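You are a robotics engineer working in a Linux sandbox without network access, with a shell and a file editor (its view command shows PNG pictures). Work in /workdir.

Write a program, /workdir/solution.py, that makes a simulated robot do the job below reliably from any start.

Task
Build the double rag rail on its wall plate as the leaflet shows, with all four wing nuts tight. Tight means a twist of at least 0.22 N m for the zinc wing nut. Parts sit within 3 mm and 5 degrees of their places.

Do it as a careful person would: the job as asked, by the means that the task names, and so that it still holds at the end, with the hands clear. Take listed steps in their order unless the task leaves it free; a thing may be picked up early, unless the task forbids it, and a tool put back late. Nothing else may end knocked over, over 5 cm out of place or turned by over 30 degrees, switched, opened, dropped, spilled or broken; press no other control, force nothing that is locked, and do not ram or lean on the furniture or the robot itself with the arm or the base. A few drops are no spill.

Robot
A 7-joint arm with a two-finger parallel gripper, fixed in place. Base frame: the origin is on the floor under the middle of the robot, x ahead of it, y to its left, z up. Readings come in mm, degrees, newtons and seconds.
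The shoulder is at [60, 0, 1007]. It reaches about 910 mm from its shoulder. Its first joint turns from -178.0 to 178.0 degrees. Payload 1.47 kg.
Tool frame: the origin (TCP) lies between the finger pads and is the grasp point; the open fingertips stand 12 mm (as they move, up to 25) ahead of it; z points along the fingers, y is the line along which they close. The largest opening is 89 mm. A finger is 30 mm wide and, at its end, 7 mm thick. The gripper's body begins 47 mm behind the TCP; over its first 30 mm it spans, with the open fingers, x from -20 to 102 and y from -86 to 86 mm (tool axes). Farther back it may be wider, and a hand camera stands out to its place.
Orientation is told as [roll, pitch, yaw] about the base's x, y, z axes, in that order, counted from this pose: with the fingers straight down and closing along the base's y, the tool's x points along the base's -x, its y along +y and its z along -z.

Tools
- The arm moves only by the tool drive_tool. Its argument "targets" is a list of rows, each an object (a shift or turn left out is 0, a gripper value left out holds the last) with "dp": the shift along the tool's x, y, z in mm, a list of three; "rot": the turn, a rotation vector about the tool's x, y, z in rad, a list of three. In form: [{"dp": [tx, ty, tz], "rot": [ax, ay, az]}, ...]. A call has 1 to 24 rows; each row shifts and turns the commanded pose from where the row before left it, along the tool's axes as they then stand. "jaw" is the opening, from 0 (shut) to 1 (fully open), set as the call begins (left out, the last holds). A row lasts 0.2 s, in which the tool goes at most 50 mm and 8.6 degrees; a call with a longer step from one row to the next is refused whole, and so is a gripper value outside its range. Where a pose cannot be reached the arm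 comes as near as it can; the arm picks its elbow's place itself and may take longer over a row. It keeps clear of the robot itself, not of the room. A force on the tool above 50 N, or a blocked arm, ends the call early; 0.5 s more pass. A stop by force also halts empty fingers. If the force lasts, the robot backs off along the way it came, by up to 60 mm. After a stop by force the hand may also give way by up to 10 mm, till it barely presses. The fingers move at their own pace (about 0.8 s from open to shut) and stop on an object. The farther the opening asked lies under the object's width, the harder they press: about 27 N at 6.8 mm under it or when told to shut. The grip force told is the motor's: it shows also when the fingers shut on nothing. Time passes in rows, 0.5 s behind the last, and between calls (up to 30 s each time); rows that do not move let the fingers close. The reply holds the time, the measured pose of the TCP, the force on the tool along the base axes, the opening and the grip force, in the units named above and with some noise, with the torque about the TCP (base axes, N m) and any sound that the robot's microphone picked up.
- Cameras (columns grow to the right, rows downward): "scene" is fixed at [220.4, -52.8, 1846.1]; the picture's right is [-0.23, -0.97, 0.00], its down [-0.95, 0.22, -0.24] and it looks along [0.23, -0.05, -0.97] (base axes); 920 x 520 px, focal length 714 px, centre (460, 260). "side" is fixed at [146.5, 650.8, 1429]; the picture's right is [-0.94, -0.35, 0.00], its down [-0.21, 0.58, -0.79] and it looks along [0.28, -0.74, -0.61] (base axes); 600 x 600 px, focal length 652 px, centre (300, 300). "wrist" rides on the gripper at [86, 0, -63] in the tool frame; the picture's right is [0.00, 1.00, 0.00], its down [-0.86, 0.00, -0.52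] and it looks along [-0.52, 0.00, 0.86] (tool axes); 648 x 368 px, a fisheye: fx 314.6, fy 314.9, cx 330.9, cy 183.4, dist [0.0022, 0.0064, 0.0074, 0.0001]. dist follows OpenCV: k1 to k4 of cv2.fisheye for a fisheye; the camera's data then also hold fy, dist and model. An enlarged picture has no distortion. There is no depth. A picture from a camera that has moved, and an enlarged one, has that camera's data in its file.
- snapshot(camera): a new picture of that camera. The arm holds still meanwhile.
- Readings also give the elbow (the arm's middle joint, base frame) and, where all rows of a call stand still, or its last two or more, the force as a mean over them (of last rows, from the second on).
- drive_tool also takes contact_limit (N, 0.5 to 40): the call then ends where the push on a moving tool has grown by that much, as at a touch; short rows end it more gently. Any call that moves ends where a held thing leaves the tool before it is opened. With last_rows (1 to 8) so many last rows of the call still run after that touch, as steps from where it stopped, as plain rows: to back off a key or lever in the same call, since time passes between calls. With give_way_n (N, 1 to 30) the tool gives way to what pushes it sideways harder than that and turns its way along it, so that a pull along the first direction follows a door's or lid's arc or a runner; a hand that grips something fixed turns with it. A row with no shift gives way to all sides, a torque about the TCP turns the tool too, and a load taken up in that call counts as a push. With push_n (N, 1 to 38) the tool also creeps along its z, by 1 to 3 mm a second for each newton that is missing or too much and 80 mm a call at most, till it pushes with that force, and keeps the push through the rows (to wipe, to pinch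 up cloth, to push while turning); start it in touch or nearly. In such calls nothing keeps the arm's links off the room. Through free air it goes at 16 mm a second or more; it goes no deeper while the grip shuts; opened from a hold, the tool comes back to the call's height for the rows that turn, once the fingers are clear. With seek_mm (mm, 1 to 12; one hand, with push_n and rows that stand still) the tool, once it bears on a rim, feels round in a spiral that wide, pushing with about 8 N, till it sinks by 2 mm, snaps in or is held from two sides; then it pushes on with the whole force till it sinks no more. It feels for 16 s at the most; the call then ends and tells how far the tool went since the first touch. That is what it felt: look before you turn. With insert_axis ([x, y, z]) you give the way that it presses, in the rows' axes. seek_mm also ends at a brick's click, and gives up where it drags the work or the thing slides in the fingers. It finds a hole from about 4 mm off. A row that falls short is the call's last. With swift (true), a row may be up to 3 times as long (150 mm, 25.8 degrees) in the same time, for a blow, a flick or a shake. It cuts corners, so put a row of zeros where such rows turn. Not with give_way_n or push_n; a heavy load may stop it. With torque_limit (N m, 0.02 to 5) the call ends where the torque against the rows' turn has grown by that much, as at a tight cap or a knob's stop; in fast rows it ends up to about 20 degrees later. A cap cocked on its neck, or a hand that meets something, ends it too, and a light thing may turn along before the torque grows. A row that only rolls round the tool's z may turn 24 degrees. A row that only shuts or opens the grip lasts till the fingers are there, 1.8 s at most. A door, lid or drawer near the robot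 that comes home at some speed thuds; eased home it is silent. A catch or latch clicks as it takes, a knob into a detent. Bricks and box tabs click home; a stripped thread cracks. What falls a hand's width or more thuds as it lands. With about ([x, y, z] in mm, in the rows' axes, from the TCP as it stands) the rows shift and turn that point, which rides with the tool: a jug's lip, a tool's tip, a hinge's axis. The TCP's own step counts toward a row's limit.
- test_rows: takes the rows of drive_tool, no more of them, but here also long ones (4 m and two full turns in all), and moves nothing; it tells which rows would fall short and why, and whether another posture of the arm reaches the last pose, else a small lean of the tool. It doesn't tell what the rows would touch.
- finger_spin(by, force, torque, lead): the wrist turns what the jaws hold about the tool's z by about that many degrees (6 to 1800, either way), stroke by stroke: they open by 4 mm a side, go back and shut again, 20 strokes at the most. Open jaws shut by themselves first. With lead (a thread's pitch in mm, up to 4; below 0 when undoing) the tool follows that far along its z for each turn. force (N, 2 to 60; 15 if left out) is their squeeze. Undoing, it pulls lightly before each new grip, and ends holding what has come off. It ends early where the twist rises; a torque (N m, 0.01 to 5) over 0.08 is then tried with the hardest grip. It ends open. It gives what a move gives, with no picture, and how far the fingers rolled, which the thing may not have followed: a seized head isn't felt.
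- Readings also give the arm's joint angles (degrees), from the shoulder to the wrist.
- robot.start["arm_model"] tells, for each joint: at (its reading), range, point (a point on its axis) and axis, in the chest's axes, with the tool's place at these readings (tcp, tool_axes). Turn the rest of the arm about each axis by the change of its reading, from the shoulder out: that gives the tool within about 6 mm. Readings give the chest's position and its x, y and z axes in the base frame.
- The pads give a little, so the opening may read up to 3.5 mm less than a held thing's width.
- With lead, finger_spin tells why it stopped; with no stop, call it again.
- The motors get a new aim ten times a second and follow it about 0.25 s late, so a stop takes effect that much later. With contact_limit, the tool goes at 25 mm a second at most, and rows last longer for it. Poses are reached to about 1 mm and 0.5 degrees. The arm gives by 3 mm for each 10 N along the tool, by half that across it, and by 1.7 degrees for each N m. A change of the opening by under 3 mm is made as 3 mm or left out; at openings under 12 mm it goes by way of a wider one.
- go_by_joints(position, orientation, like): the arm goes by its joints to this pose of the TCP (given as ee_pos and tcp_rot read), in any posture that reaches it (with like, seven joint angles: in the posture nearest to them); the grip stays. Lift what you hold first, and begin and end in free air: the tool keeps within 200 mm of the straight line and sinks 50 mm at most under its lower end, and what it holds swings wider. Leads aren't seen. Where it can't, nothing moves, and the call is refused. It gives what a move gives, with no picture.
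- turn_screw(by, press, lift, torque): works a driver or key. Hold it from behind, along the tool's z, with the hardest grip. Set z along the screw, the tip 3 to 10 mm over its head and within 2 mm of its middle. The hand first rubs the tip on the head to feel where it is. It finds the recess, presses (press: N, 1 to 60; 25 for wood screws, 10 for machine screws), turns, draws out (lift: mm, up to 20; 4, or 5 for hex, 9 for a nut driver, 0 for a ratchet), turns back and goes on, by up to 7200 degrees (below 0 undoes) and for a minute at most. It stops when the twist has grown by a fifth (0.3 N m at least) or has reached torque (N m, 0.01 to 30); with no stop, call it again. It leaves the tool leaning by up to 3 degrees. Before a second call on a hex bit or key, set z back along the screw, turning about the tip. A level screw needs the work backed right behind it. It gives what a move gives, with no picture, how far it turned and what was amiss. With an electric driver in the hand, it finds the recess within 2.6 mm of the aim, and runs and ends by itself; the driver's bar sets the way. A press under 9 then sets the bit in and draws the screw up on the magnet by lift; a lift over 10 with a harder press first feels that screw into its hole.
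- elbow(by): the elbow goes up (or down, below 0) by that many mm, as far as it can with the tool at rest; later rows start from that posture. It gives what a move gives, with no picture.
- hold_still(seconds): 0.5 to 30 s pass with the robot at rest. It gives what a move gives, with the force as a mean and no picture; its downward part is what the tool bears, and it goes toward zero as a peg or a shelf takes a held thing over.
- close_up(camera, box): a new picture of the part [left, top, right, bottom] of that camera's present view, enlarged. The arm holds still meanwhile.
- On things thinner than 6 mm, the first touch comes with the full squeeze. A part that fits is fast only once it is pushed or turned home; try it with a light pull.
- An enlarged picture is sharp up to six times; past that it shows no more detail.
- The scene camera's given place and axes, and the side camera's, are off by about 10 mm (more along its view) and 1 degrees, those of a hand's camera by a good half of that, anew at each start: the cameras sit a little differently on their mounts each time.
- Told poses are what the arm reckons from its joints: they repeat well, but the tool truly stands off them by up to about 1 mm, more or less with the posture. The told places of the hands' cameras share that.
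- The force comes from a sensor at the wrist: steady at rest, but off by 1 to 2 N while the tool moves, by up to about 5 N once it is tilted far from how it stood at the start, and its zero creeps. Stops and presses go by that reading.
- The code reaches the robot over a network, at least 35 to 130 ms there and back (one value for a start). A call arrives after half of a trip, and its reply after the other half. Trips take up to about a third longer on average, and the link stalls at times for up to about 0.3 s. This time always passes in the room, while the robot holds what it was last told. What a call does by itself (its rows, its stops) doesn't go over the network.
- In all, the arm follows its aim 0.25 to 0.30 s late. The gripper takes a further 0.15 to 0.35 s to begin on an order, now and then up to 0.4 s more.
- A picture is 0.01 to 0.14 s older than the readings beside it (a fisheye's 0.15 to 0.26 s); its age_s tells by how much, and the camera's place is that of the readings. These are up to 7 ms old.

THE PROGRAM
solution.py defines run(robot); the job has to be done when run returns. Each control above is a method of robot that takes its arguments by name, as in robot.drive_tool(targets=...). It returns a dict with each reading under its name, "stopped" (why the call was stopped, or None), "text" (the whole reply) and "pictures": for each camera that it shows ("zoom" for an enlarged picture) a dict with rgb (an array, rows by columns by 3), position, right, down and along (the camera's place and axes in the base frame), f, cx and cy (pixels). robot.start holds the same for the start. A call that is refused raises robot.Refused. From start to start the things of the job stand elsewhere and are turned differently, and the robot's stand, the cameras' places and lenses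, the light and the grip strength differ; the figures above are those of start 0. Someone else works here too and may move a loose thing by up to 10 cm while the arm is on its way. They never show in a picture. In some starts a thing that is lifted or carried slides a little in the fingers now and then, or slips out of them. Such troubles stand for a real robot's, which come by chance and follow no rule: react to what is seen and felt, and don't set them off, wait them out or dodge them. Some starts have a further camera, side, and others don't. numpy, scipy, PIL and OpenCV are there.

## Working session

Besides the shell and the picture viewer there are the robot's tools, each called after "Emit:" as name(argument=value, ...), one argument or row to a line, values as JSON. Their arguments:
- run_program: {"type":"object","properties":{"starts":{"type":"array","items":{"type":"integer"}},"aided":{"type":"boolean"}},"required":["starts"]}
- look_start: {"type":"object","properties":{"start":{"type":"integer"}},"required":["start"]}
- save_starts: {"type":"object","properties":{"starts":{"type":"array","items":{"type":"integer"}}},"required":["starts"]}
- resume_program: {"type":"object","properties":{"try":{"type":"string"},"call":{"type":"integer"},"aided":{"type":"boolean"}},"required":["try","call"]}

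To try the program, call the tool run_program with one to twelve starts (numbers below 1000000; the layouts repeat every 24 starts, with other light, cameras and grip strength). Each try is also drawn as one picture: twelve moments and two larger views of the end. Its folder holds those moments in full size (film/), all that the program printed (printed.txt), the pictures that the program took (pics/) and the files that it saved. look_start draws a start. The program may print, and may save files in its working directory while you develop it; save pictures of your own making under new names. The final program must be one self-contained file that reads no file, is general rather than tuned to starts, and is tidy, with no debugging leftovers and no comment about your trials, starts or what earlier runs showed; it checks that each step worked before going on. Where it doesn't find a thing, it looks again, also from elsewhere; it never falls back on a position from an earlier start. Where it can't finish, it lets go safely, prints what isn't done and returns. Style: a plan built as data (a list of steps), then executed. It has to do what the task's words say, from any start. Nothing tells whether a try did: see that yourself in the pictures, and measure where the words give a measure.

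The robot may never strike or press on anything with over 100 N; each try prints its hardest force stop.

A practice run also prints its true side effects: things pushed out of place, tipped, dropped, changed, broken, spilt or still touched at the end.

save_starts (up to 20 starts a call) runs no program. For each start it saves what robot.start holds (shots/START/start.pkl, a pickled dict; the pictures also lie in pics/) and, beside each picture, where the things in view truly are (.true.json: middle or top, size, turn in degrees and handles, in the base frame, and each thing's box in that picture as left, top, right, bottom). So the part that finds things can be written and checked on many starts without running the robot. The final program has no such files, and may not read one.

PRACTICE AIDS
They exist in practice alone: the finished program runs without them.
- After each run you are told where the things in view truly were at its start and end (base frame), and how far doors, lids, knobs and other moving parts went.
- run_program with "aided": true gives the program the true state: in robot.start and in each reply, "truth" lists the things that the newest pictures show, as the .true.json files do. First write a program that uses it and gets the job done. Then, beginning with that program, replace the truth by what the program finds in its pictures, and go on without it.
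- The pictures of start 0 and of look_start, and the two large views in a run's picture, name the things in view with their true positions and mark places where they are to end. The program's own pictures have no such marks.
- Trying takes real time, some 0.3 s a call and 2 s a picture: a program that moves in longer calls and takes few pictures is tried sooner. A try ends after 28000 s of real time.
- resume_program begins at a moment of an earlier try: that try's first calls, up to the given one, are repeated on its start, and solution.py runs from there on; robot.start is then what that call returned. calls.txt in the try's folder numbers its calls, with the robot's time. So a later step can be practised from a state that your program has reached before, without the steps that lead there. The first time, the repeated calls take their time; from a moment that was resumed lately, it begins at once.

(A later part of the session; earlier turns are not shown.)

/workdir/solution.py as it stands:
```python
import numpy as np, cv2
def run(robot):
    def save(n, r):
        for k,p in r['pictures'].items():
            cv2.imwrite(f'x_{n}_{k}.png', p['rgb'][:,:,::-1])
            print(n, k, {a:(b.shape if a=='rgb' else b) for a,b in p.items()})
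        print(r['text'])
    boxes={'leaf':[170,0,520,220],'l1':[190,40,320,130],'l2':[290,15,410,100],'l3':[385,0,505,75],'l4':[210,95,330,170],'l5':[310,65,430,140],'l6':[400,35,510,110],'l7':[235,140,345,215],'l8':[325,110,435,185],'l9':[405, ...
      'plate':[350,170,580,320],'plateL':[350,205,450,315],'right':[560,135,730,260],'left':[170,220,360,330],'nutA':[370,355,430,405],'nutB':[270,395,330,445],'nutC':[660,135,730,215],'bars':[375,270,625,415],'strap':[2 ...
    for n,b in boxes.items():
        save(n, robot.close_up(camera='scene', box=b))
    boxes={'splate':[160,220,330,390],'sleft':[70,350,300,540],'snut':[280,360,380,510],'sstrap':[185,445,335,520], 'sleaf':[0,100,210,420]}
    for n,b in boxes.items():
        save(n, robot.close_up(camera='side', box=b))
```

Emit:
run_program(
  starts=[0],
  aided=true,
)

```text
start 0: the program ran to its end; ended at 2 s after 24 calls; force stops 0; side effects: none; picture: runs/003_start0/film.png
truly, at the start (base frame, mm): wall plate middle [510.0, -120.0, 791.0], turned -90.0 degrees; spacer block middle [515.0, 90.0, 759.0], turned -90.0 degrees; lower saddle middle [526.0, 182.0, 756.0], turned -85.0 degrees; upper clamp middle [537.0, 274.0, 753.0], turned -165.0 degrees; steel strap middle [378.0, 215.0, 760.0], turned -90.0 degrees; rail bar middle [398.0, -120.0, 760.0], turned -90.0 degrees; spacer block middle [515.0, -454.0, 759.0], turned -90.0 degrees; lower saddle middle [515.0, -330.0, 756.0], turned -90.0 degrees; upper clamp middle [501.0, -392.0, 756.0], turned -113.0 degrees; steel strap middle [378.0, -455.0, 760.0], turned -90.0 degrees; rail bar middle [318.0, -184.0, 758.0], turned -73.0 degrees; zinc wing nut middle [299.0, 177.0, 750.0], turned 93.0 degrees; zinc wing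 nut middle [321.0, 27.0, 757.0], turned -35.0 degrees; zinc wing nut middle [571.0, -506.0, 748.0], turned -58.0 degrees; zinc wing nut middle [498.0, -512.0, 748.0], turned 7.0 degrees
truly, at the end (base frame, mm): wall plate middle [510.0, -120.0, 791.0], turned -90.0 degrees; spacer block middle [515.0, 90.0, 759.0], turned -90.0 degrees; lower saddle middle [526.0, 182.0, 756.0], turned -85.0 degrees; upper clamp middle [537.0, 274.0, 753.0], turned -165.0 degrees; steel strap middle [378.0, 215.0, 760.0], turned -90.0 degrees; rail bar middle [398.0, -120.0, 760.0], turned -90.0 degrees; spacer block middle [515.0, -454.0, 759.0], turned -90.0 degrees; lower saddle middle [515.0, -330.0, 756.0], turned -90.0 degrees; upper clamp middle [501.0, -392.0, 756.0], turned -113.0 degrees; steel strap middle [378.0, -455.0, 760.0], turned -90.0 degrees; rail bar middle [318.0, -184.0, 758.0], turned -73.0 degrees; zinc wing nut middle [299.0, 177.0, 750.0], turned 93.0 degrees; zinc wing nut middle [321.0, 27.0, 757.0], turned -35.0 degrees; zinc wing nut middle [571.0, -506.0, 748.0], turned -58.0 degrees; zinc wing nut middle [498.0, -512.0, 748.0], turned 7.0 degrees
ion': array([ 220.4,  -52.8, 1846.1]), 'right': array([-0.2313, -0.9729,  0.    ]), 'down': array([-0.9454,  0.2248, -0.2361]), 'along': array([ 0.2297, -0.0546, -0.9717]), 'f': 4643.2, 'cx': -1067.5, 'cy': 812.5, 'age_s': 0.039, 'rgb': (520, 920, 3)}
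6.50 times; it has an f, cx and cy of its own
bars zoom {'position': array([ 220.4,  -52.8, 1846.1]), 'right': array([-0.2313, -0.9729,  0.    ]), 'down': array([-0.9454,  0.2248, -0.2361]), 'along': array([ 0.2297, -0.0546, -0.9717]), 'f': 2561.8, 'cx': 316.6, 'cy': -35.9, 'age_s': 0.042, 'rgb': (520, 920, 3)}
3.59 times; it has an f, cx and cy of its own
strap zoom {'position': array([ 220.4,  -52.8, 1846.1]), 'right': array([-0.2313, -0.9729,  0.    ]), 'down': array([-0.9454,  0.2248, -0.2361]), 'along': array([ 0.2297, -0.0546, -0.9717]), 'f': 3714.6, 'cx': 1448.0, 'cy': -338.0, 'age_s': 0.022, 'rgb': (520, 920, 3)}
5.20 times; it has an f, cx and cy of its own
splate zoom {'position': array([ 146.5,  650.8, 1429. ]), 'right': array([-0.9372, -0.3488,  0.    ]), 'down': array([-0.2141,  0.5753, -0.7895]), 'along': array([ 0.2754, -0.7399, -0.6138]), 'f': 2302.7, 'cx': 494.1, 'cy': 282.4, 'age_s': 0.029, 'rgb': (600, 600, 3)}
3.53 times; it has an f, cx and cy of its own
sleft zoom {'position': array([ 146.5,  650.8, 1429. ]), 'right': array([-0.9372, -0.3488,  0.    ]), 'down': array([-0.2141,  0.5753, -0.7895]), 'along': array([ 0.2754, -0.7399, -0.6138]), 'f': 1702.0, 'cx': 600.0, 'cy': -78.3, 'age_s': 0.032, 'rgb': (600, 600, 3)}
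2.61 times; it has an f, cx and cy of its own
snut zoom {'position': array([ 146.5,  650.8, 1429. ]), 'right': array([-0.9372, -0.3488,  0.    ]), 'down': array([-0.2141,  0.5753, -0.7895]), 'along': array([ 0.2754, -0.7399, -0.6138]), 'f': 2609.7, 'cx': 180.0, 'cy': -240.0, 'age_s': 0.045, 'rgb': (600, 600, 3)}
4.00 times; it has an f, cx and cy of its own
sstrap zoom {'position': array([ 146.5,  650.8, 1429. ]), 'right': array([-0.9372, -0.3488,  0.    ]), 'down': array([-0.2141,  0.5753, -0.7895]), 'along': array([ 0.2754, -0.7399, -0.6138]), 'f': 2609.7, 'cx': 460.0, 'cy': -430.0, 'age_s': 0.048, 'rgb': (600, 600, 3)}
4.00 times; it has an f, cx and cy of its own
sleaf zoom {'position': array([ 146.5,  650.8, 1429. ]), 'right': array([-0.9372, -0.3488,  0.    ]), 'down': array([-0.2141,  0.5753, -0.7895]), 'along': array([ 0.2754, -0.7399, -0.6138]), 'f': 1223.3, 'cx': 562.5, 'cy': 375.0, 'age_s': 0.051, 'rgb': (600, 600, 3)}
1.88 times; it has an f, cx and cy of its own
```

```bash
cd /workdir; ls runs/003_start0 runs/003_start0/pics | head -70; cd runs/003_start0; python3 -c "
import cv2,numpy as np
L=[cv2.imread(f'x_l{i}_zoom.png') for i in range(1,10)]
cv2.imwrite('/workdir/tmp/a.png',np.vstack([np.hstack(L[0:2]),np.hstack(L[2:4]),np.hstack(L[4:6])]))
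cv2.imwrite('/workdir/tmp/b.png',np.vstack([np.hstack(L[6:8]),np.hstack([L[8],cv2.imread('x_leaf_zoom.png')])]))
L=[cv2.imread(f'x_{i}_zoom.png') for i in 'plateL right left nutA nutB nutC'.split()]
cv2.imwrite('/workdir/tmp/c.png',np.vstack([np.hstack(L[0:2]),np.hstack(L[2:4]),np.hstack(L[4:6])]))
L=[cv2.imread(f'x_{i}_zoom.png') for i in 'splate sleft snut sstrap'.split()]
cv2.imwrite('/workdir/tmp/d.png',np.vstack([np.hstack(L[0:2]),np.hstack(L[2:4])]))
"
```

```text
runs/003_start0:
calls.txt
film
film.png
pics
printed.txt
solution.py
x_bars_zoom.png
x_l1_zoom.png
x_l2_zoom.png
x_l3_zoom.png
x_l4_zoom.png
x_l5_zoom.png
x_l6_zoom.png
x_l7_zoom.png
x_l8_zoom.png
x_l9_zoom.png
x_leaf_zoom.png
x_left_zoom.png
x_nutA_zoom.png
x_nutB_zoom.png
x_nutC_zoom.png
x_plateL_zoom.png
x_plate_zoom.png
x_right_zoom.png
x_sleaf_zoom.png
x_sleft_zoom.png
x_snut_zoom.png
x_splate_zoom.png
x_sstrap_zoom.png
x_strap_zoom.png

runs/003_start0/pics:
000_scene.json
000_scene.png
000_side.json
000_side.png
000_wrist.json
000_wrist.png
001_zoom.json
001_zoom.png
002_zoom.json
002_zoom.png
003_zoom.json
003_zoom.png
004_zoom.json
004_zoom.png
005_zoom.json
005_zoom.png
006_zoom.json
006_zoom.png
007_zoom.json
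007_zoom.png
008_zoom.json
008_zoom.png
009_zoom.json
009_zoom.png
010_zoom.json
010_zoom.png
011_zoom.json
011_zoom.png
012_zoom.json
012_zoom.png
013_zoom.json
013_zoom.png
014_zoom.json
014_zoom.png
015_zoom.json
015_zoom.png
016_zoom.json
```

View /workdir/tmp/a.png

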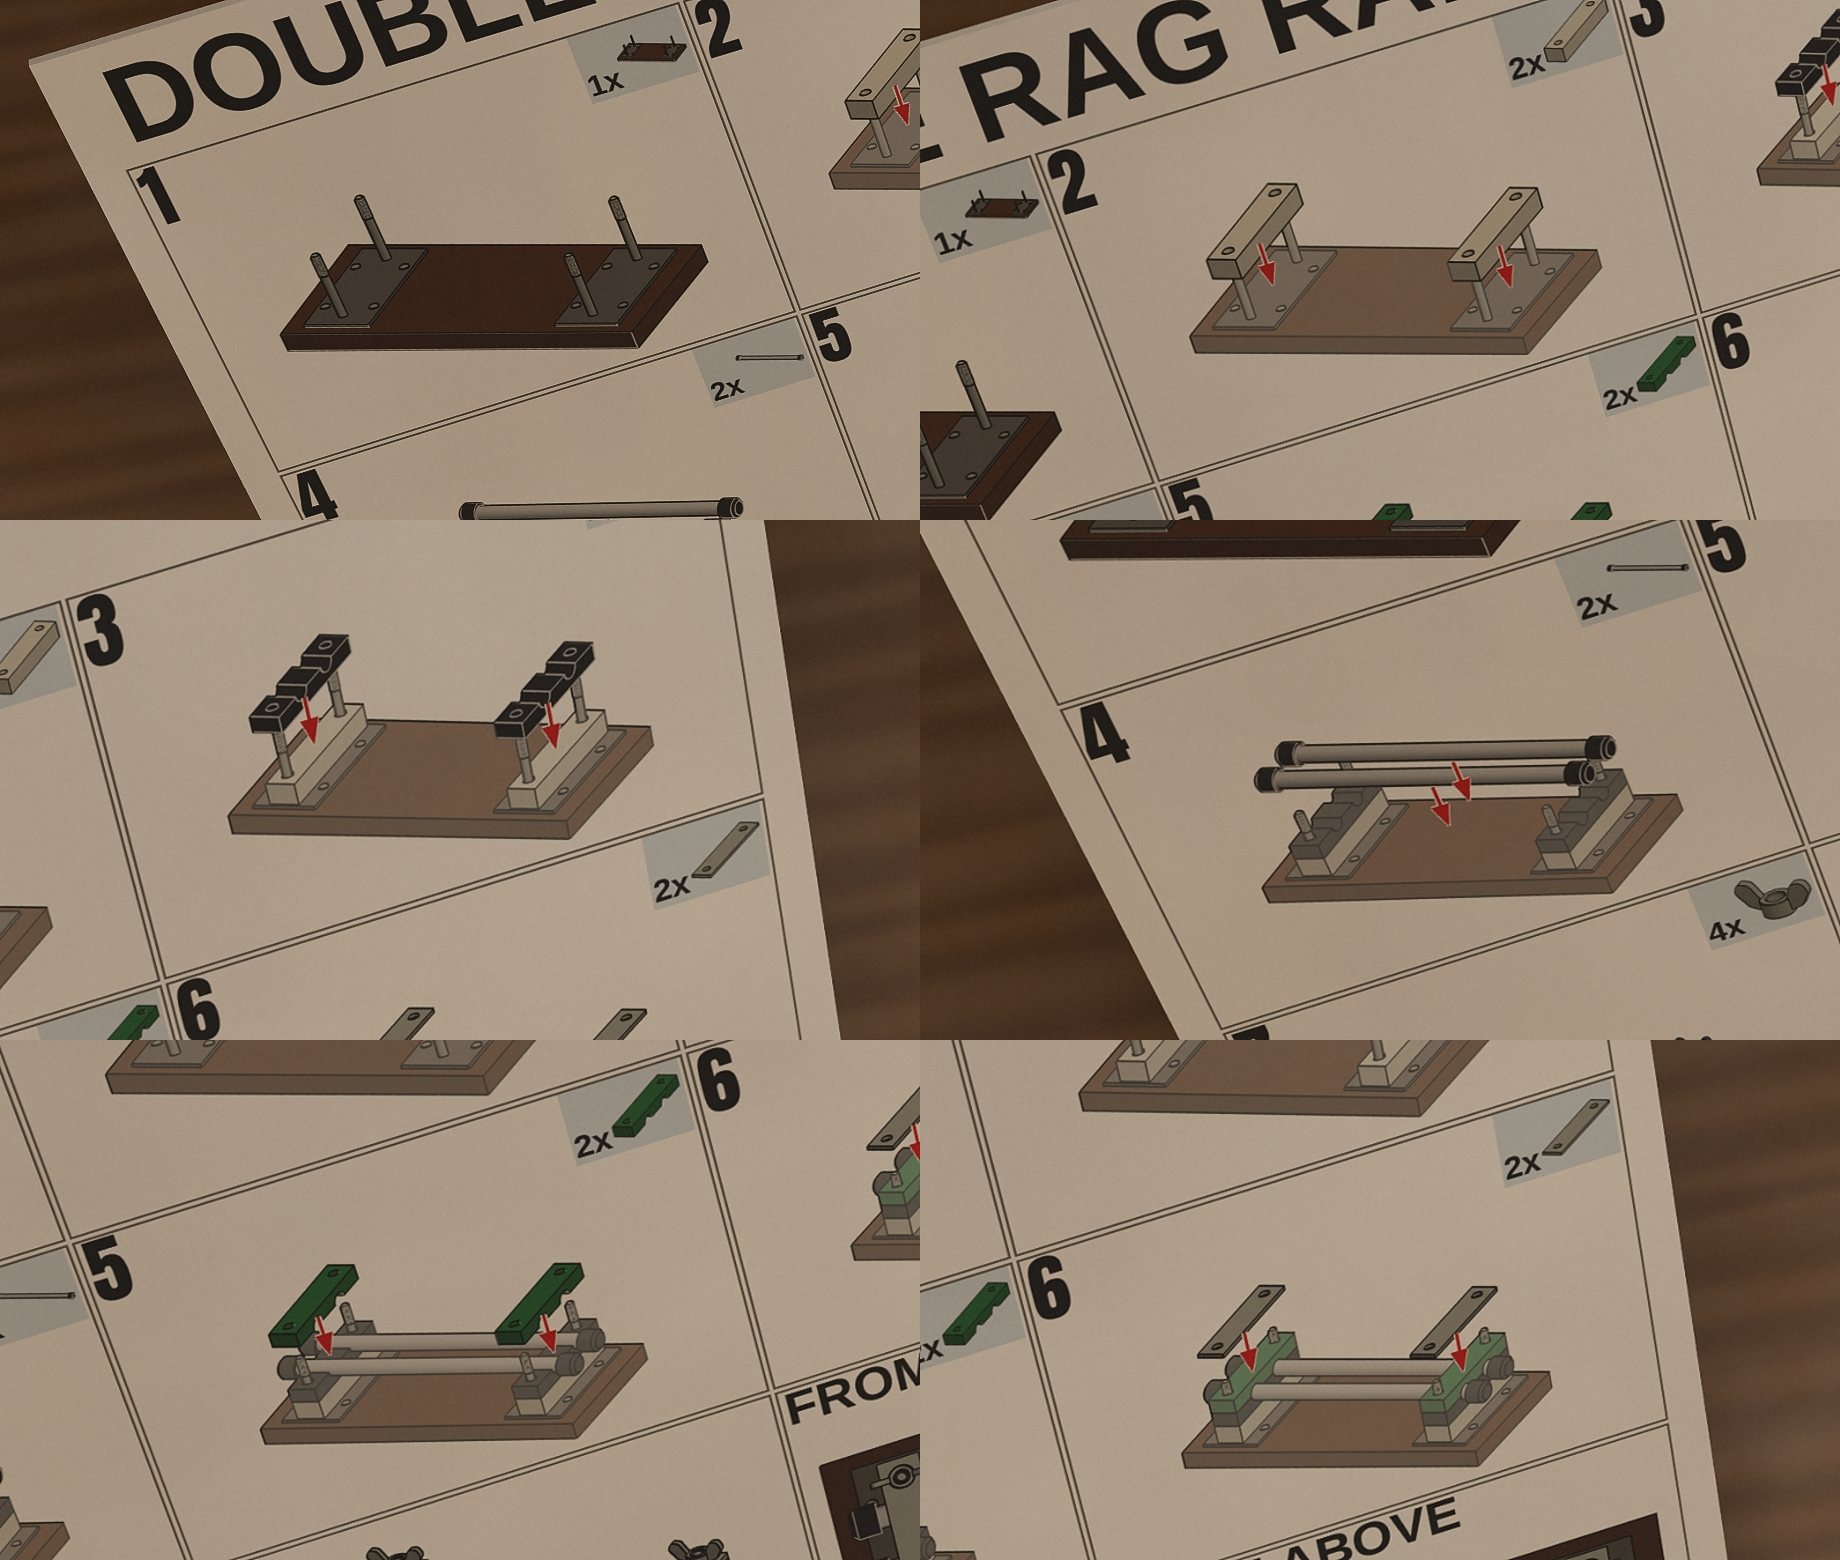

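View /workdir/tmp/b.png

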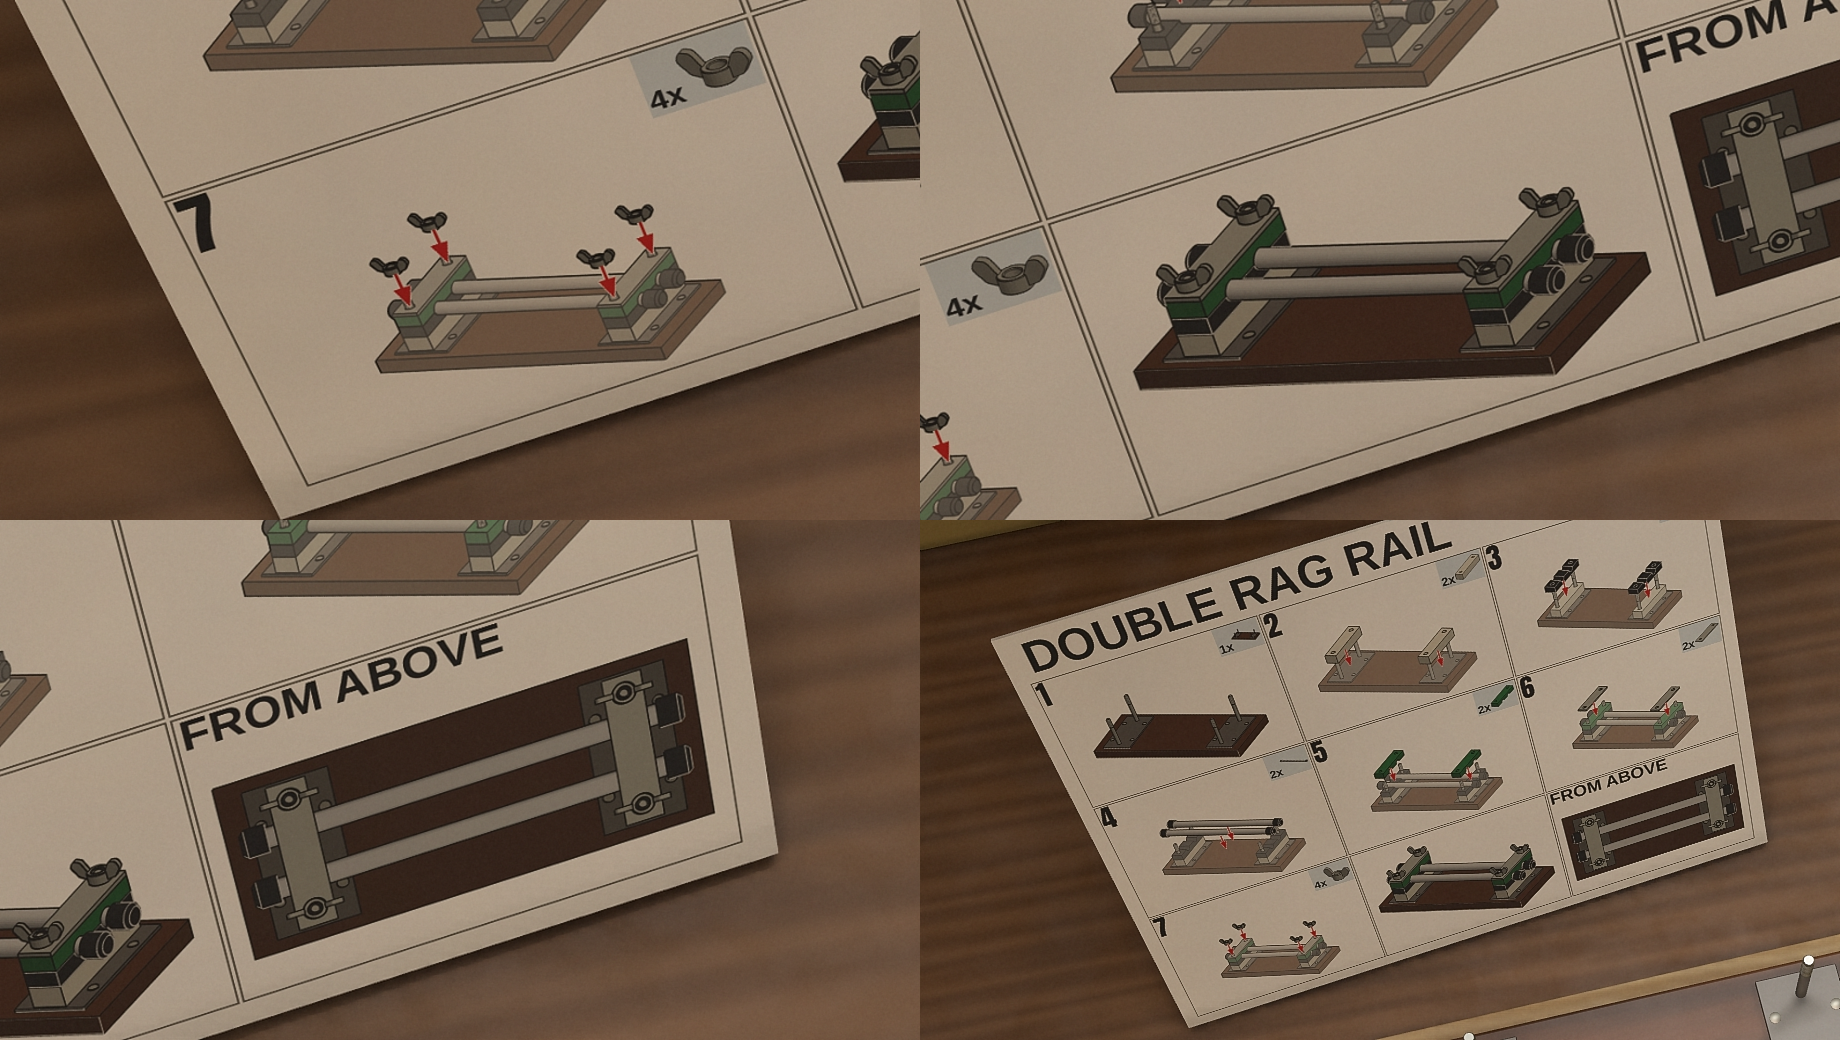

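View /workdir/tmp/c.png

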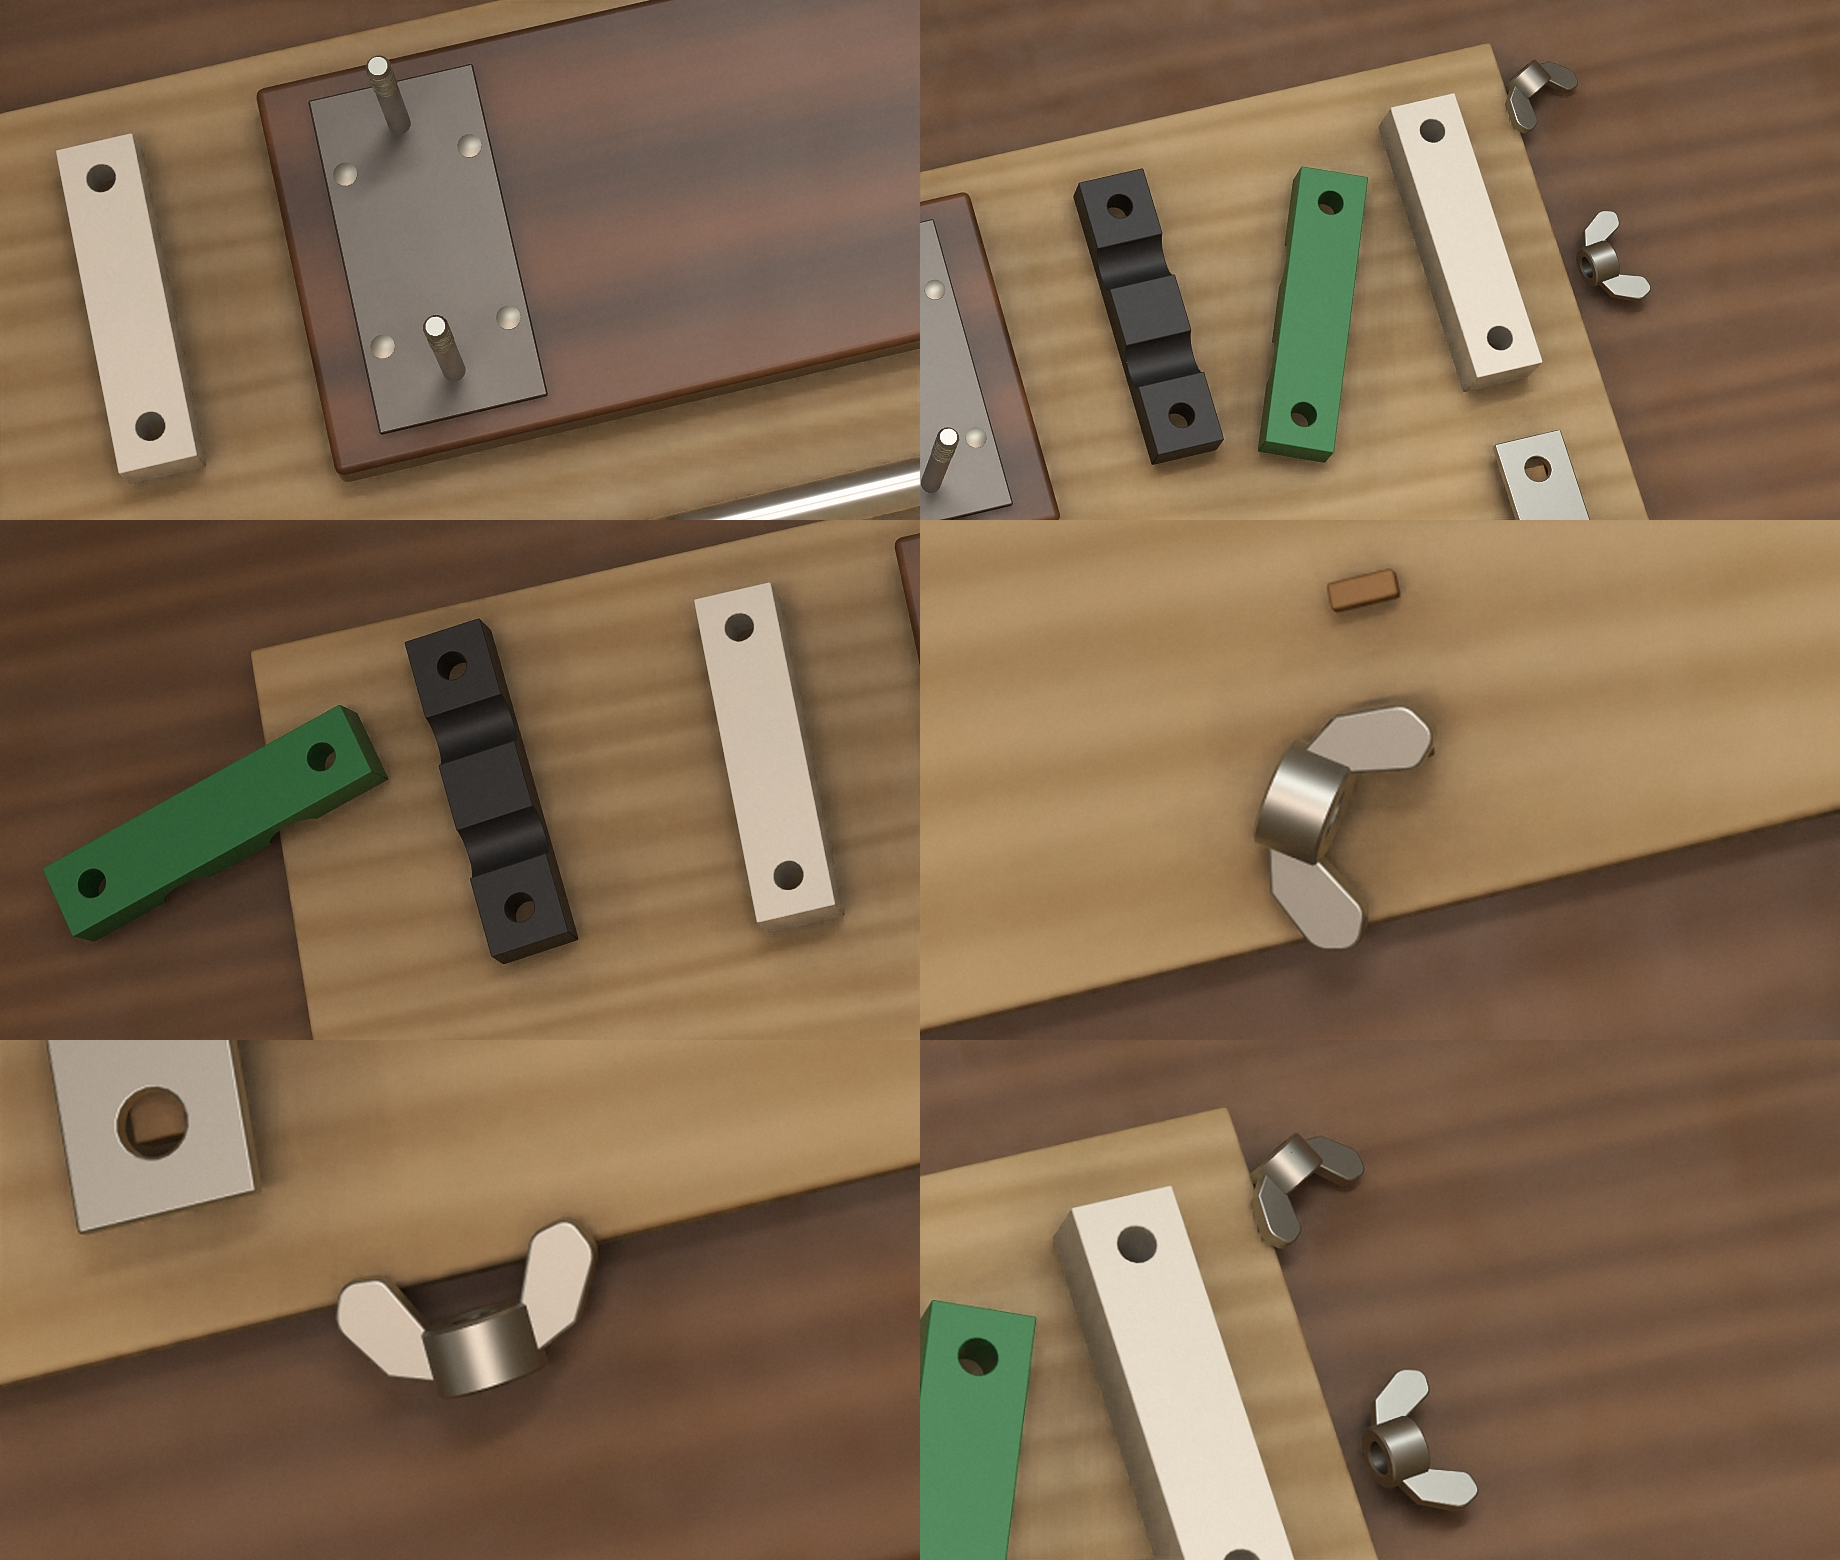

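View /workdir/tmp/d.png

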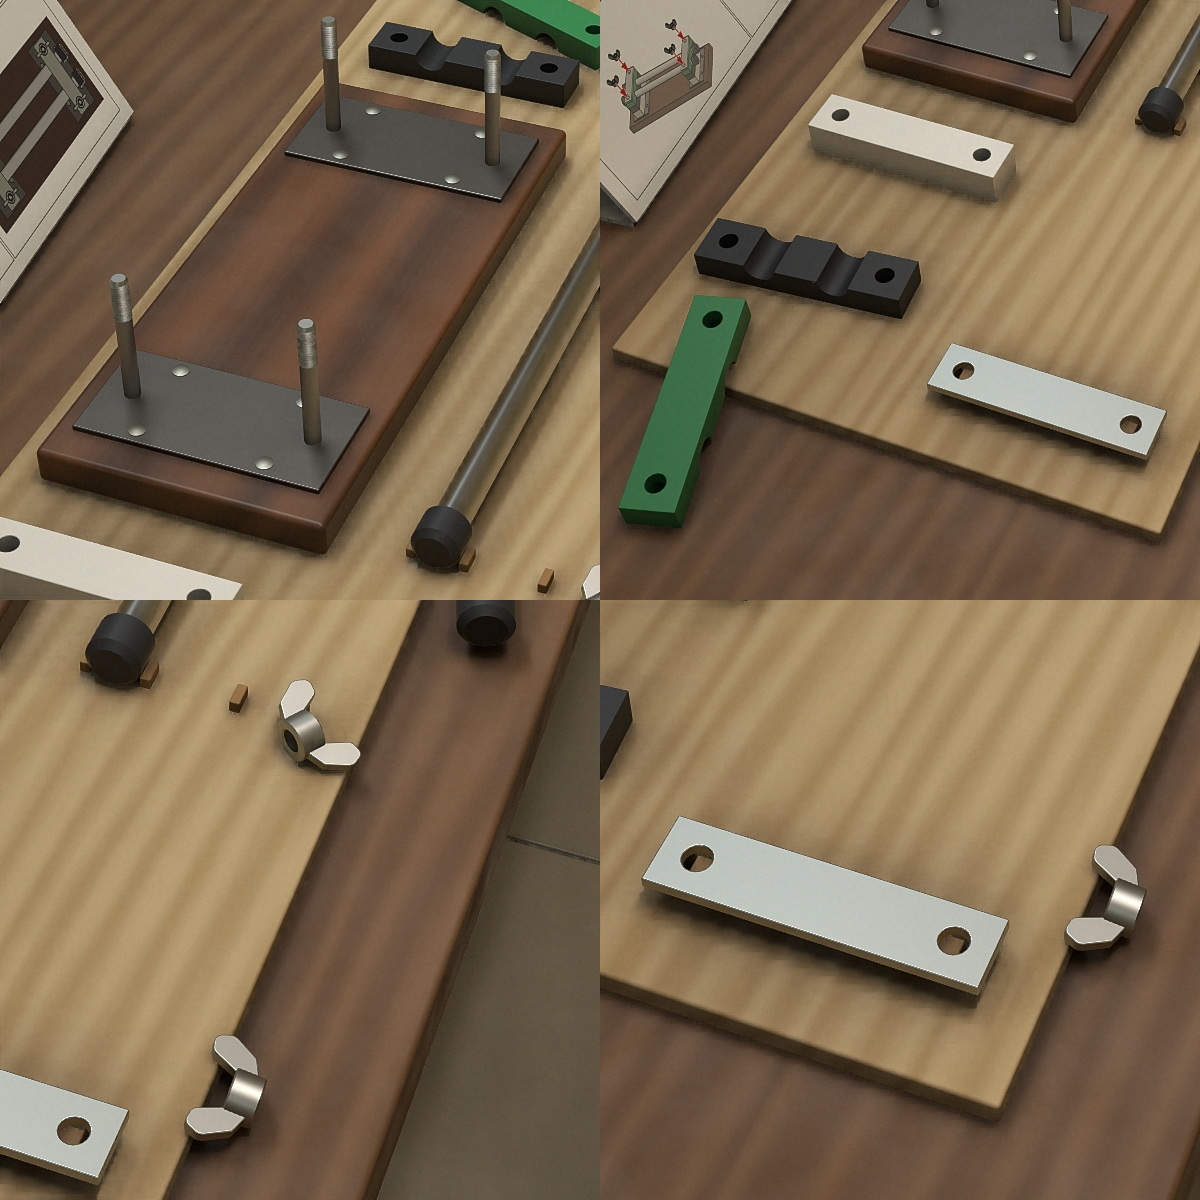

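```bash
mkdir -p /workdir/src && cd /workdir/src && cat > base0.py <<'E'
import math, time
import cv2
import numpy as np
from scipy.spatial.transform import Rotation as Rot

UP = np.array([0.0, 0.0, 1.0])
def unit(v):
    v = np.asarray(v, float); return v / np.linalg.norm(v, axis=-1, keepdims=True)
def rot(v): return Rot.from_rotvec(v).as_matrix()
def rotvec(R): return Rot.from_matrix(R).as_rotvec()
def rz(deg): return rot(UP * math.radians(deg))
def wrap(a): return (a + 180.0) % 360.0 - 180.0
def heading(v): return math.degrees(math.atan2(v[1], v[0]))
def pose(R, p):
    T = np.eye(4); T[:3, :3] = R; T[:3, 3] = p; return T
DOWN = np.diag([1.0, -1.0, -1.0])
SH = np.array([60.0, 0, 1007])
def tool_pose(r):
    return pose(Rot.from_euler('xyz', r['tcp_rot'], degrees=True).as_matrix() @ np.diag([-1.0, 1, -1]), r['ee_pos'])
def polar(T):
    d = T[:3, 3] - SH; az = heading(d); R = rz(-az) @ T[:3, :3]
    ax = np.cross(-UP, R[:, 2]); n = np.linalg.norm(ax)
    lean = ax / n * math.atan2(n, -R[2, 2]) if n > 1e-9 else np.zeros(3)
    return np.array([math.hypot(d[0], d[1]), az, T[2, 3], lean[0], lean[1], heading(rot(-lean) @ R[:, 0])])
def unpolar(c):
    return pose(rz(c[1]) @ rot([c[3], c[4], 0]) @ rz(c[5]) @ DOWN, np.array([SH[0], SH[1], c[2]]) + rz(c[1])[:, 0] * c[0])
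def row(A, B):
    D = np.linalg.inv(A) @ B
    return {'dp': [float(x) for x in D[:3, 3]], 'rot': [float(x) for x in rotvec(D[:3, :3])]}
class Arm:
    def __init__(s, robot):
        s.robot = robot; s.r = robot.start; s.T = tool_pose(s.r)
    def call(s, name, **k):
        s.r = getattr(s.robot, name)(**k)
        if 'ee_pos' in s.r: s.T = tool_pose(s.r)
        return s.r
    def rows(s, rows, **k):
        for i in range(0, len(rows), 24):
            r = s.call('drive_tool', targets=rows[i:i + 24], **k)
            if r['stopped']: break
        return r
    def swing(s, B, jaw=None, step=40, turn=8, **k):
        a, b = polar(s.T), polar(B)
        n = 1
        while True:
            P = [s.T] + [unpolar(a + (b - a) * (i + 1) / n) for i in range(n)]
            rows = [row(x, y) for x, y in zip(P, P[1:])]
            if all(np.linalg.norm(r['dp']) <= step and np.linalg.norm(r['rot']) <= math.radians(turn) for r in rows): break
            n += 1
        if jaw is not None: k['jaw'] = jaw
        return s.rows(rows, **k)
    def line(s, B, step=30, turn=8, jaw=None, **k):
        A = s.T; w = rotvec(B[:3, :3] @ A[:3, :3].T); d = B[:3, 3] - A[:3, 3]
        n = max(1, math.ceil(np.linalg.norm(d) / step), math.ceil(math.degrees(np.linalg.norm(w)) / turn))
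        P = [pose(rot(w * i / n) @ A[:3, :3], A[:3, 3] + d * i / n) for i in range(n + 1)]
        if jaw is not None: k['jaw'] = jaw
        return s.rows([row(x, y) for x, y in zip(P, P[1:])], **k)
    def err(s, B):
        return np.round(s.T[:3, 3] - B[:3, 3], 2), np.round(np.degrees(rotvec(s.T[:3, :3] @ B[:3, :3].T)), 2)
def down(p, az): return pose(rz(az) @ DOWN, p)
E
cat > e1.py <<'E'
def run(robot):
    A = Arm(robot)
    def rep(n, B=None):
        print('##', n, A.err(B) if B is not None else '', 'pics', list(A.r.get('pictures', {})), 'keys', [k for k in A.r if k not in robot.start]); print(A.r['text'])
    B = down([400, -300, 1000], -90); A.swing(B); rep('swing', B)
    A.line(B); rep('again', B)
    A.line(B); rep('again', B)
    B = down([515, 90, 880], 0); A.swing(B); rep('swing', B)
    A.line(B); rep('again', B)
    r = robot.snapshot(camera='wrist'); print(r['text'], list(r))
    r = robot.close_up(camera='wrist', box=[180, 100, 480, 270]); print(r['text'], {k: v for k, v in r['pictures']['zoom'].items() if k != 'rgb'})
    r = robot.close_up(camera='wrist', box=[400, 200, 640, 360]); print(r['text'], {k: v for k, v in r['pictures']['zoom'].items() if k != 'rgb'})
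    r = robot.close_up(camera='wrist', box=[0, 0, 648, 368]); print(r['text'], {k: v for k, v in r['pictures']['zoom'].items() if k != 'rgb'})
    for j in (0.6, 0.3, 0.0):
        A.call('drive_tool', targets=[{}], jaw=j); rep('jaw %s' % j, B)
        robot.snapshot(camera='wrist')
    B2 = down([515, 90, 880], 90)
    r = robot.test_rows(targets=[row(A.T, B2)]); print(r)
    r = robot.test_rows(targets=[row(A.T, down([850, 0, 770], 0))]); print(r)
    r = robot.test_rows(targets=[row(A.T, down([280, 0, 770], 90))]); print(r)
E
cat > ../mk.sh <<'E'
#!/bin/bash
cd /workdir/src; cat "$@" > ../solution.py; python3 -m py_compile ../solution.py
E
chmod +x ../mk.sh; ../mk.sh base0.py e1.py
```

```text
(no output)
```

Emit:
run_program(
  starts=[0],
)

```text
start 0: the program ran to its end; ended at 15 s after 18 calls; force stops 0; side effects: none; picture: runs/004_start0/film.png
truly, at the start (base frame, mm): wall plate middle [510.0, -120.0, 791.0], turned -90.0 degrees; spacer block middle [515.0, 90.0, 759.0], turned -90.0 degrees; lower saddle middle [526.0, 182.0, 756.0], turned -85.0 degrees; upper clamp middle [537.0, 274.0, 753.0], turned -165.0 degrees; steel strap middle [378.0, 215.0, 760.0], turned -90.0 degrees; rail bar middle [398.0, -120.0, 760.0], turned -90.0 degrees; spacer block middle [515.0, -454.0, 759.0], turned -90.0 degrees; lower saddle middle [515.0, -330.0, 756.0], turned -90.0 degrees; upper clamp middle [501.0, -392.0, 756.0], turned -113.0 degrees; steel strap middle [378.0, -455.0, 760.0], turned -90.0 degrees; rail bar middle [318.0, -184.0, 758.0], turned -73.0 degrees; zinc wing nut middle [299.0, 177.0, 750.0], turned 93.0 degrees; zinc wing nut middle [321.0, 27.0, 757.0], turned -35.0 degrees; zinc wing nut middle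 [571.0, -506.0, 748.0], turned -58.0 degrees; zinc wing nut middle [498.0, -512.0, 748.0], turned 7.0 degrees
truly, at the end (base frame, mm): wall plate middle [510.0, -120.0, 791.0], turned -90.0 degrees; spacer block middle [515.0, 90.0, 759.0], turned -90.0 degrees; lower saddle middle [526.0, 182.0, 756.0], turned -85.0 degrees; upper clamp middle [537.0, 274.0, 753.0], turned -165.0 degrees; steel strap middle [378.0, 215.0, 760.0], turned -90.0 degrees; rail bar middle [398.0, -120.0, 760.0], turned -90.0 degrees; spacer block middle [515.0, -454.0, 759.0], turned -90.0 degrees; lower saddle middle [515.0, -330.0, 756.0], turned -90.0 degrees; upper clamp middle [501.0, -392.0, 756.0], turned -113.0 degrees; steel strap middle [378.0, -455.0, 760.0], turned -90.0 degrees; rail bar middle [318.0, -184.0, 758.0], turned -73.0 degrees; zinc wing nut middle [299.0, 177.0, 750.0], turned 93.0 degrees; zinc wing nut middle [321.0, 27.0, 757.0], turned -35.0 degrees; zinc wing nut middle [571.0, -506.0, 748.0], turned -58.0 degrees; zinc wing nut middle [498.0, -512.0, 748.0], turned 7.0 degrees; rail board middle [450.0, -120.0, 749.0], turned -90.0 degrees
 own {'position': array([600.7,  91.3, 943.4]), 'right': array([-8.0e-04, -1.0e+00,  2.7e-03]), 'down': array([-0.8567,  0.0021,  0.5157]), 'along': array([-0.5157, -0.0018, -0.8567]), 'f': 151.1, 'cx': 323.8, 'cy': 323.8, 'age_s': 0.212}
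## jaw 0.6 (array([-0.7,  1.2, -0.8]), array([ 0.1, -0.1,  0.3])) pics [] keys ['mean force', "joints allow a turn about the tool's z of"]
t: 11.7
ee_pos: [514.3, 91.2, 879.2]
tcp_rot: [-0.1, 0.1, -179.7]
contact_force: [-0.5, 0.3, 0.1]
mean force: [-0.18, 0.35, 0.17]
ft_torque: [-0.05, -0.08, 0.0]
gripper_width: 52.9
grip_force: 0.1
joint angles: [-20.1, 6.1, 31.9, 126.2, -4.1, 48.6, 14.2]
elbow: [140.1, 0.0, 1294.1]
joints allow a turn about the tool's z of: [160.0, -230.0]
chest position: [-0.0, 0.0, 1006.9]
chest axes: [[1.0, 0.0, 0.0], [0.0, 1.0, 0.0], [0.0, 0.0, 1.0]]
## jaw 0.3 (array([-0.8,  1.1, -0.9]), array([ 0.1, -0.1,  0.3])) pics [] keys ['mean force', "joints allow a turn about the tool's z of"]
t: 13.0
ee_pos: [514.2, 91.1, 879.1]
tcp_rot: [-0.1, 0.1, -179.7]
contact_force: [-0.5, 0.4, 0.0]
mean force: [-0.48, 0.38, 0.11]
ft_torque: [-0.07, -0.07, 0.0]
gripper_width: 26.9
grip_force: 0.1
joint angles: [-20.1, 6.1, 31.9, 126.2, -4.1, 48.6, 14.1]
elbow: [140.1, 0.0, 1294.1]
joints allow a turn about the tool's z of: [160.0, -230.0]
chest position: [-0.0, 0.0, 1006.9]
chest axes: [[1.0, 0.0, 0.0], [0.0, 1.0, 0.0], [0.0, 0.0, 1.0]]
## jaw 0.0 (array([-0.8,  1.1, -0.9]), array([ 0.1, -0.1,  0.3])) pics [] keys ['mean force', "joints allow a turn about the tool's z of"]
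t: 14.4
ee_pos: [514.2, 91.1, 879.1]
tcp_rot: [-0.1, 0.1, -179.7]
contact_force: [-0.4, 0.3, 0.1]
mean force: [-0.48, 0.36, 0.15]
ft_torque: [-0.04, -0.07, 0.0]
gripper_width: 0.0
grip_force: 22.3
joint angles: [-20.1, 6.1, 31.9, 126.2, -4.1, 48.6, 14.1]
elbow: [140.1, 0.0, 1294.1]
joints allow a turn about the tool's z of: [160.0, -230.0]
chest position: [-0.0, 0.0, 1006.9]
chest axes: [[1.0, 0.0, 0.0], [0.0, 1.0, 0.0], [0.0, 0.0, 1.0]]
{'stopped': None, 'text': 'every row is in reach', 'every row is in reach': '', 'pictures': {}}
{'stopped': None, 'text': 'would fall short: row 1 (row 1: the arm is stretched; short by 72.0 mm and 0.0 degrees; no clear posture reaches the last pose from here)', 'would fall short': 'row 1 (row 1: the arm is stretched; short by 72.0 mm and 0.0 degrees; no clear posture reaches the last pose from here)', 'pictures': {}}
{'stopped': None, 'text': 'every row is in reach', 'every row is in reach': '', 'pictures': {}}
```

```bash
cd /workdir/runs/004_start0; head -90 printed.txt | grep -v chest | cut -c1-420; cat calls.txt | cut -c1-150 | head -8; ls pics; python3 -c "
import cv2,numpy as np,glob
L=[cv2.imread(f) for f in sorted(glob.glob('pics/*.png')) if not f.startswith('pics/000')]
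print([l.shape for l in L])
W=np.zeros((648+368*2,648*3,3),np.uint8)
for i,l in enumerate(L[1:4]): W[:l.shape[0],i*648:i*648+l.shape[1]]=l
for i,l in enumerate([L[0]]+L[4:]): W[648+368*(i//2):648+368*(i//2+1),(i%2)*648:(i%2+1)*648]=l
cv2.imwrite('/workdir/tmp/a.png',W)"
```

```text
## swing (array([0.2, 0.4, 0.3]), array([0.2, 0.2, 0.2])) pics [] keys ["joints allow a turn about the tool's z of"]
t: 3.0
ee_pos: [400.2, -299.6, 1000.3]
tcp_rot: [0.2, -0.2, 90.2]
contact_force: [-0.5, 0.4, -0.4]
ft_torque: [-0.05, -0.07, 0.0]
gripper_width: 88.8
grip_force: 0.1
joint angles: [-50.3, -4.1, 8.7, 115.9, 0.7, 68.4, 47.9]
elbow: [86.2, -19.0, 1303.0]
joints allow a turn about the tool's z of: [120.0, -220.0]
## again (array([-0.5, -0.5,  0.3]), array([ 0.1, -0.4,  0.1])) pics [] keys ["joints allow a turn about the tool's z of"]
t: 3.8
ee_pos: [399.5, -300.5, 1000.3]
tcp_rot: [-0.4, -0.1, 90.1]
contact_force: [-0.1, 0.6, -0.6]
ft_torque: [-0.09, -0.02, 0.0]
gripper_width: 88.8
grip_force: 0.0
joint angles: [-50.5, -4.4, 8.5, 116.4, 1.1, 67.8, 47.6]
elbow: [84.1, -16.9, 1303.1]
joints allow a turn about the tool's z of: [120.0, -220.0]
## again (array([ 0.4, -0.2,  0.5]), array([-0.3,  0.2, -0.4])) pics [] keys ["joints allow a turn about the tool's z of"]
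t: 4.6
ee_pos: [400.4, -300.2, 1000.5]
tcp_rot: [0.2, 0.3, 89.6]
contact_force: [-0.3, 0.1, -0.2]
ft_torque: [-0.03, -0.05, 0.0]
gripper_width: 88.8
grip_force: 0.0
joint angles: [-50.3, -4.3, 8.8, 116.1, 0.3, 68.1, 48.8]
elbow: [84.9, -18.0, 1303.0]
joints allow a turn about the tool's z of: [120.0, -220.0]
## swing (array([-0.1, -0.4,  0.3]), array([-0.1,  0. , -0.1])) pics [] keys ["joints allow a turn about the tool's z of"]
t: 8.3
ee_pos: [514.9, 89.6, 880.3]
tcp_rot: [0.1, 0.0, 179.9]
contact_force: [0.0, 0.3, -0.2]
ft_torque: [-0.05, -0.01, 0.0]
gripper_width: 88.8
grip_force: 0.1
joint angles: [-20.1, 6.1, 31.8, 126.0, -4.4, 49.0, 14.5]
elbow: [139.9, -0.2, 1293.8]
joints allow a turn about the tool's z of: [160.0, -230.0]
## again (array([-0.1,  0.4,  0.1]), array([-0.1,  0. , -0.1])) pics [] keys ["joints allow a turn about the tool's z of"]
t: 9.1
ee_pos: [514.9, 90.4, 880.1]
tcp_rot: [0.1, 0.0, 179.9]
contact_force: [-0.2, 0.3, -0.2]
ft_torque: [-0.05, -0.03, 0.0]
gripper_width: 88.8
grip_force: 0.2
joint angles: [-20.0, 6.2, 31.9, 125.9, -4.5, 49.0, 14.7]
elbow: [141.1, 0.1, 1293.9]
joints allow a turn about the tool's z of: [160.0, -230.0]
taken ['stopped', 'text', 'taken', 'pictures']
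1.94 times; it has an f, cx and cy of its own {'position': array([600.7,  91.4, 943.4]), 'right': array([-8.0e-04, -1.0e+00,  2.7e-03]), 'down': array([-0.8567,  0.0021,  0.5158]), 'along': array([-0.5158, -0.0018, -0.8567]), 'f': 610.7, 'cx': 326.1, 'cy': 320.1, 'age_s': 0.206}
1.38 times; it has an f, cx and cy of its own {'position': array([600.7,  91.4, 943.4]), 'right': array([-8.0e-04, -1.0e+00,  2.7e-03]), 'down': array([-0.8567,  0.0021,  0.5157]), 'along': array([-0.5157, -0.0018, -0.8567]), 'f': 433.4, 'cx': -97.0, 'cy': 99.7, 'age_s': 0.209}
0.48 times; it has an f, cx and cy of its own {'position': array([600.7,  91.3, 943.4]), 'right': array([-8.0e-04, -1.0e+00,  2.7e-03]), 'down': array([-0.8567,  0.0021,  0.5157]), 'along': array([-0.5157, -0.0018, -0.8567]), 'f': 151.1, 'cx': 323.8, 'cy': 323.8, 'age_s': 0.212}
## jaw 0.6 (array([-0.7,  1.2, -0.8]), array([ 0.1, -0.1,  0.3])) pics [] keys ['mean force', "joints allow a turn about the tool's z of"]
t: 11.7
ee_pos: [514.3, 91.2, 879.2]
tcp_rot: [-0.1, 0.1, -179.7]
contact_force: [-0.5, 0.3, 0.1]
mean force: [-0.18, 0.35, 0.17]
ft_torque: [-0.05, -0.08, 0.0]
gripper_width: 52.9
grip_force: 0.1
joint angles: [-20.1, 6.1, 31.9, 126.2, -4.1, 48.6, 14.2]
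elbow: [140.1, 0.0, 1294.1]
joints allow a turn about the tool's z of: [160.0, -230.0]
## jaw 0.3 (array([-0.8,  1.1, -0.9]), array([ 0.1, -0.1,  0.3])) pics [] keys ['mean force', "joints allow a turn about the tool's z of"]
t: 13.0
ee_pos: [514.2, 91.1, 879.1]
tcp_rot: [-0.1, 0.1, -179.7]
contact_force: [-0.5, 0.4, 0.0]
mean force: [-0.48, 0.38, 0.11]
ft_torque: [-0.07, -0.07, 0.0]
1 3.0 s drive_tool
2 3.8 s drive_tool
3 4.6 s drive_tool
4 8.3 s drive_tool
5 9.1 s drive_tool
6 9.2 s snapshot
7 9.2 s close_up
8 9.3 s close_up
000_scene.json
000_scene.png
000_side.json
000_side.png
000_wrist.json
000_wrist.png
007_wrist.json
007_wrist.png
008_zoom.json
008_zoom.png
009_zoom.json
009_zoom.png
010_zoom.json
010_zoom.png
012_wrist.json
012_wrist.png
014_wrist.json
014_wrist.png
017_wrist.json
017_wrist.png
[(368, 648, 3), (648, 648, 3), (648, 648, 3), (648, 648, 3), (368, 648, 3), (368, 648, 3), (368, 648, 3)]
```

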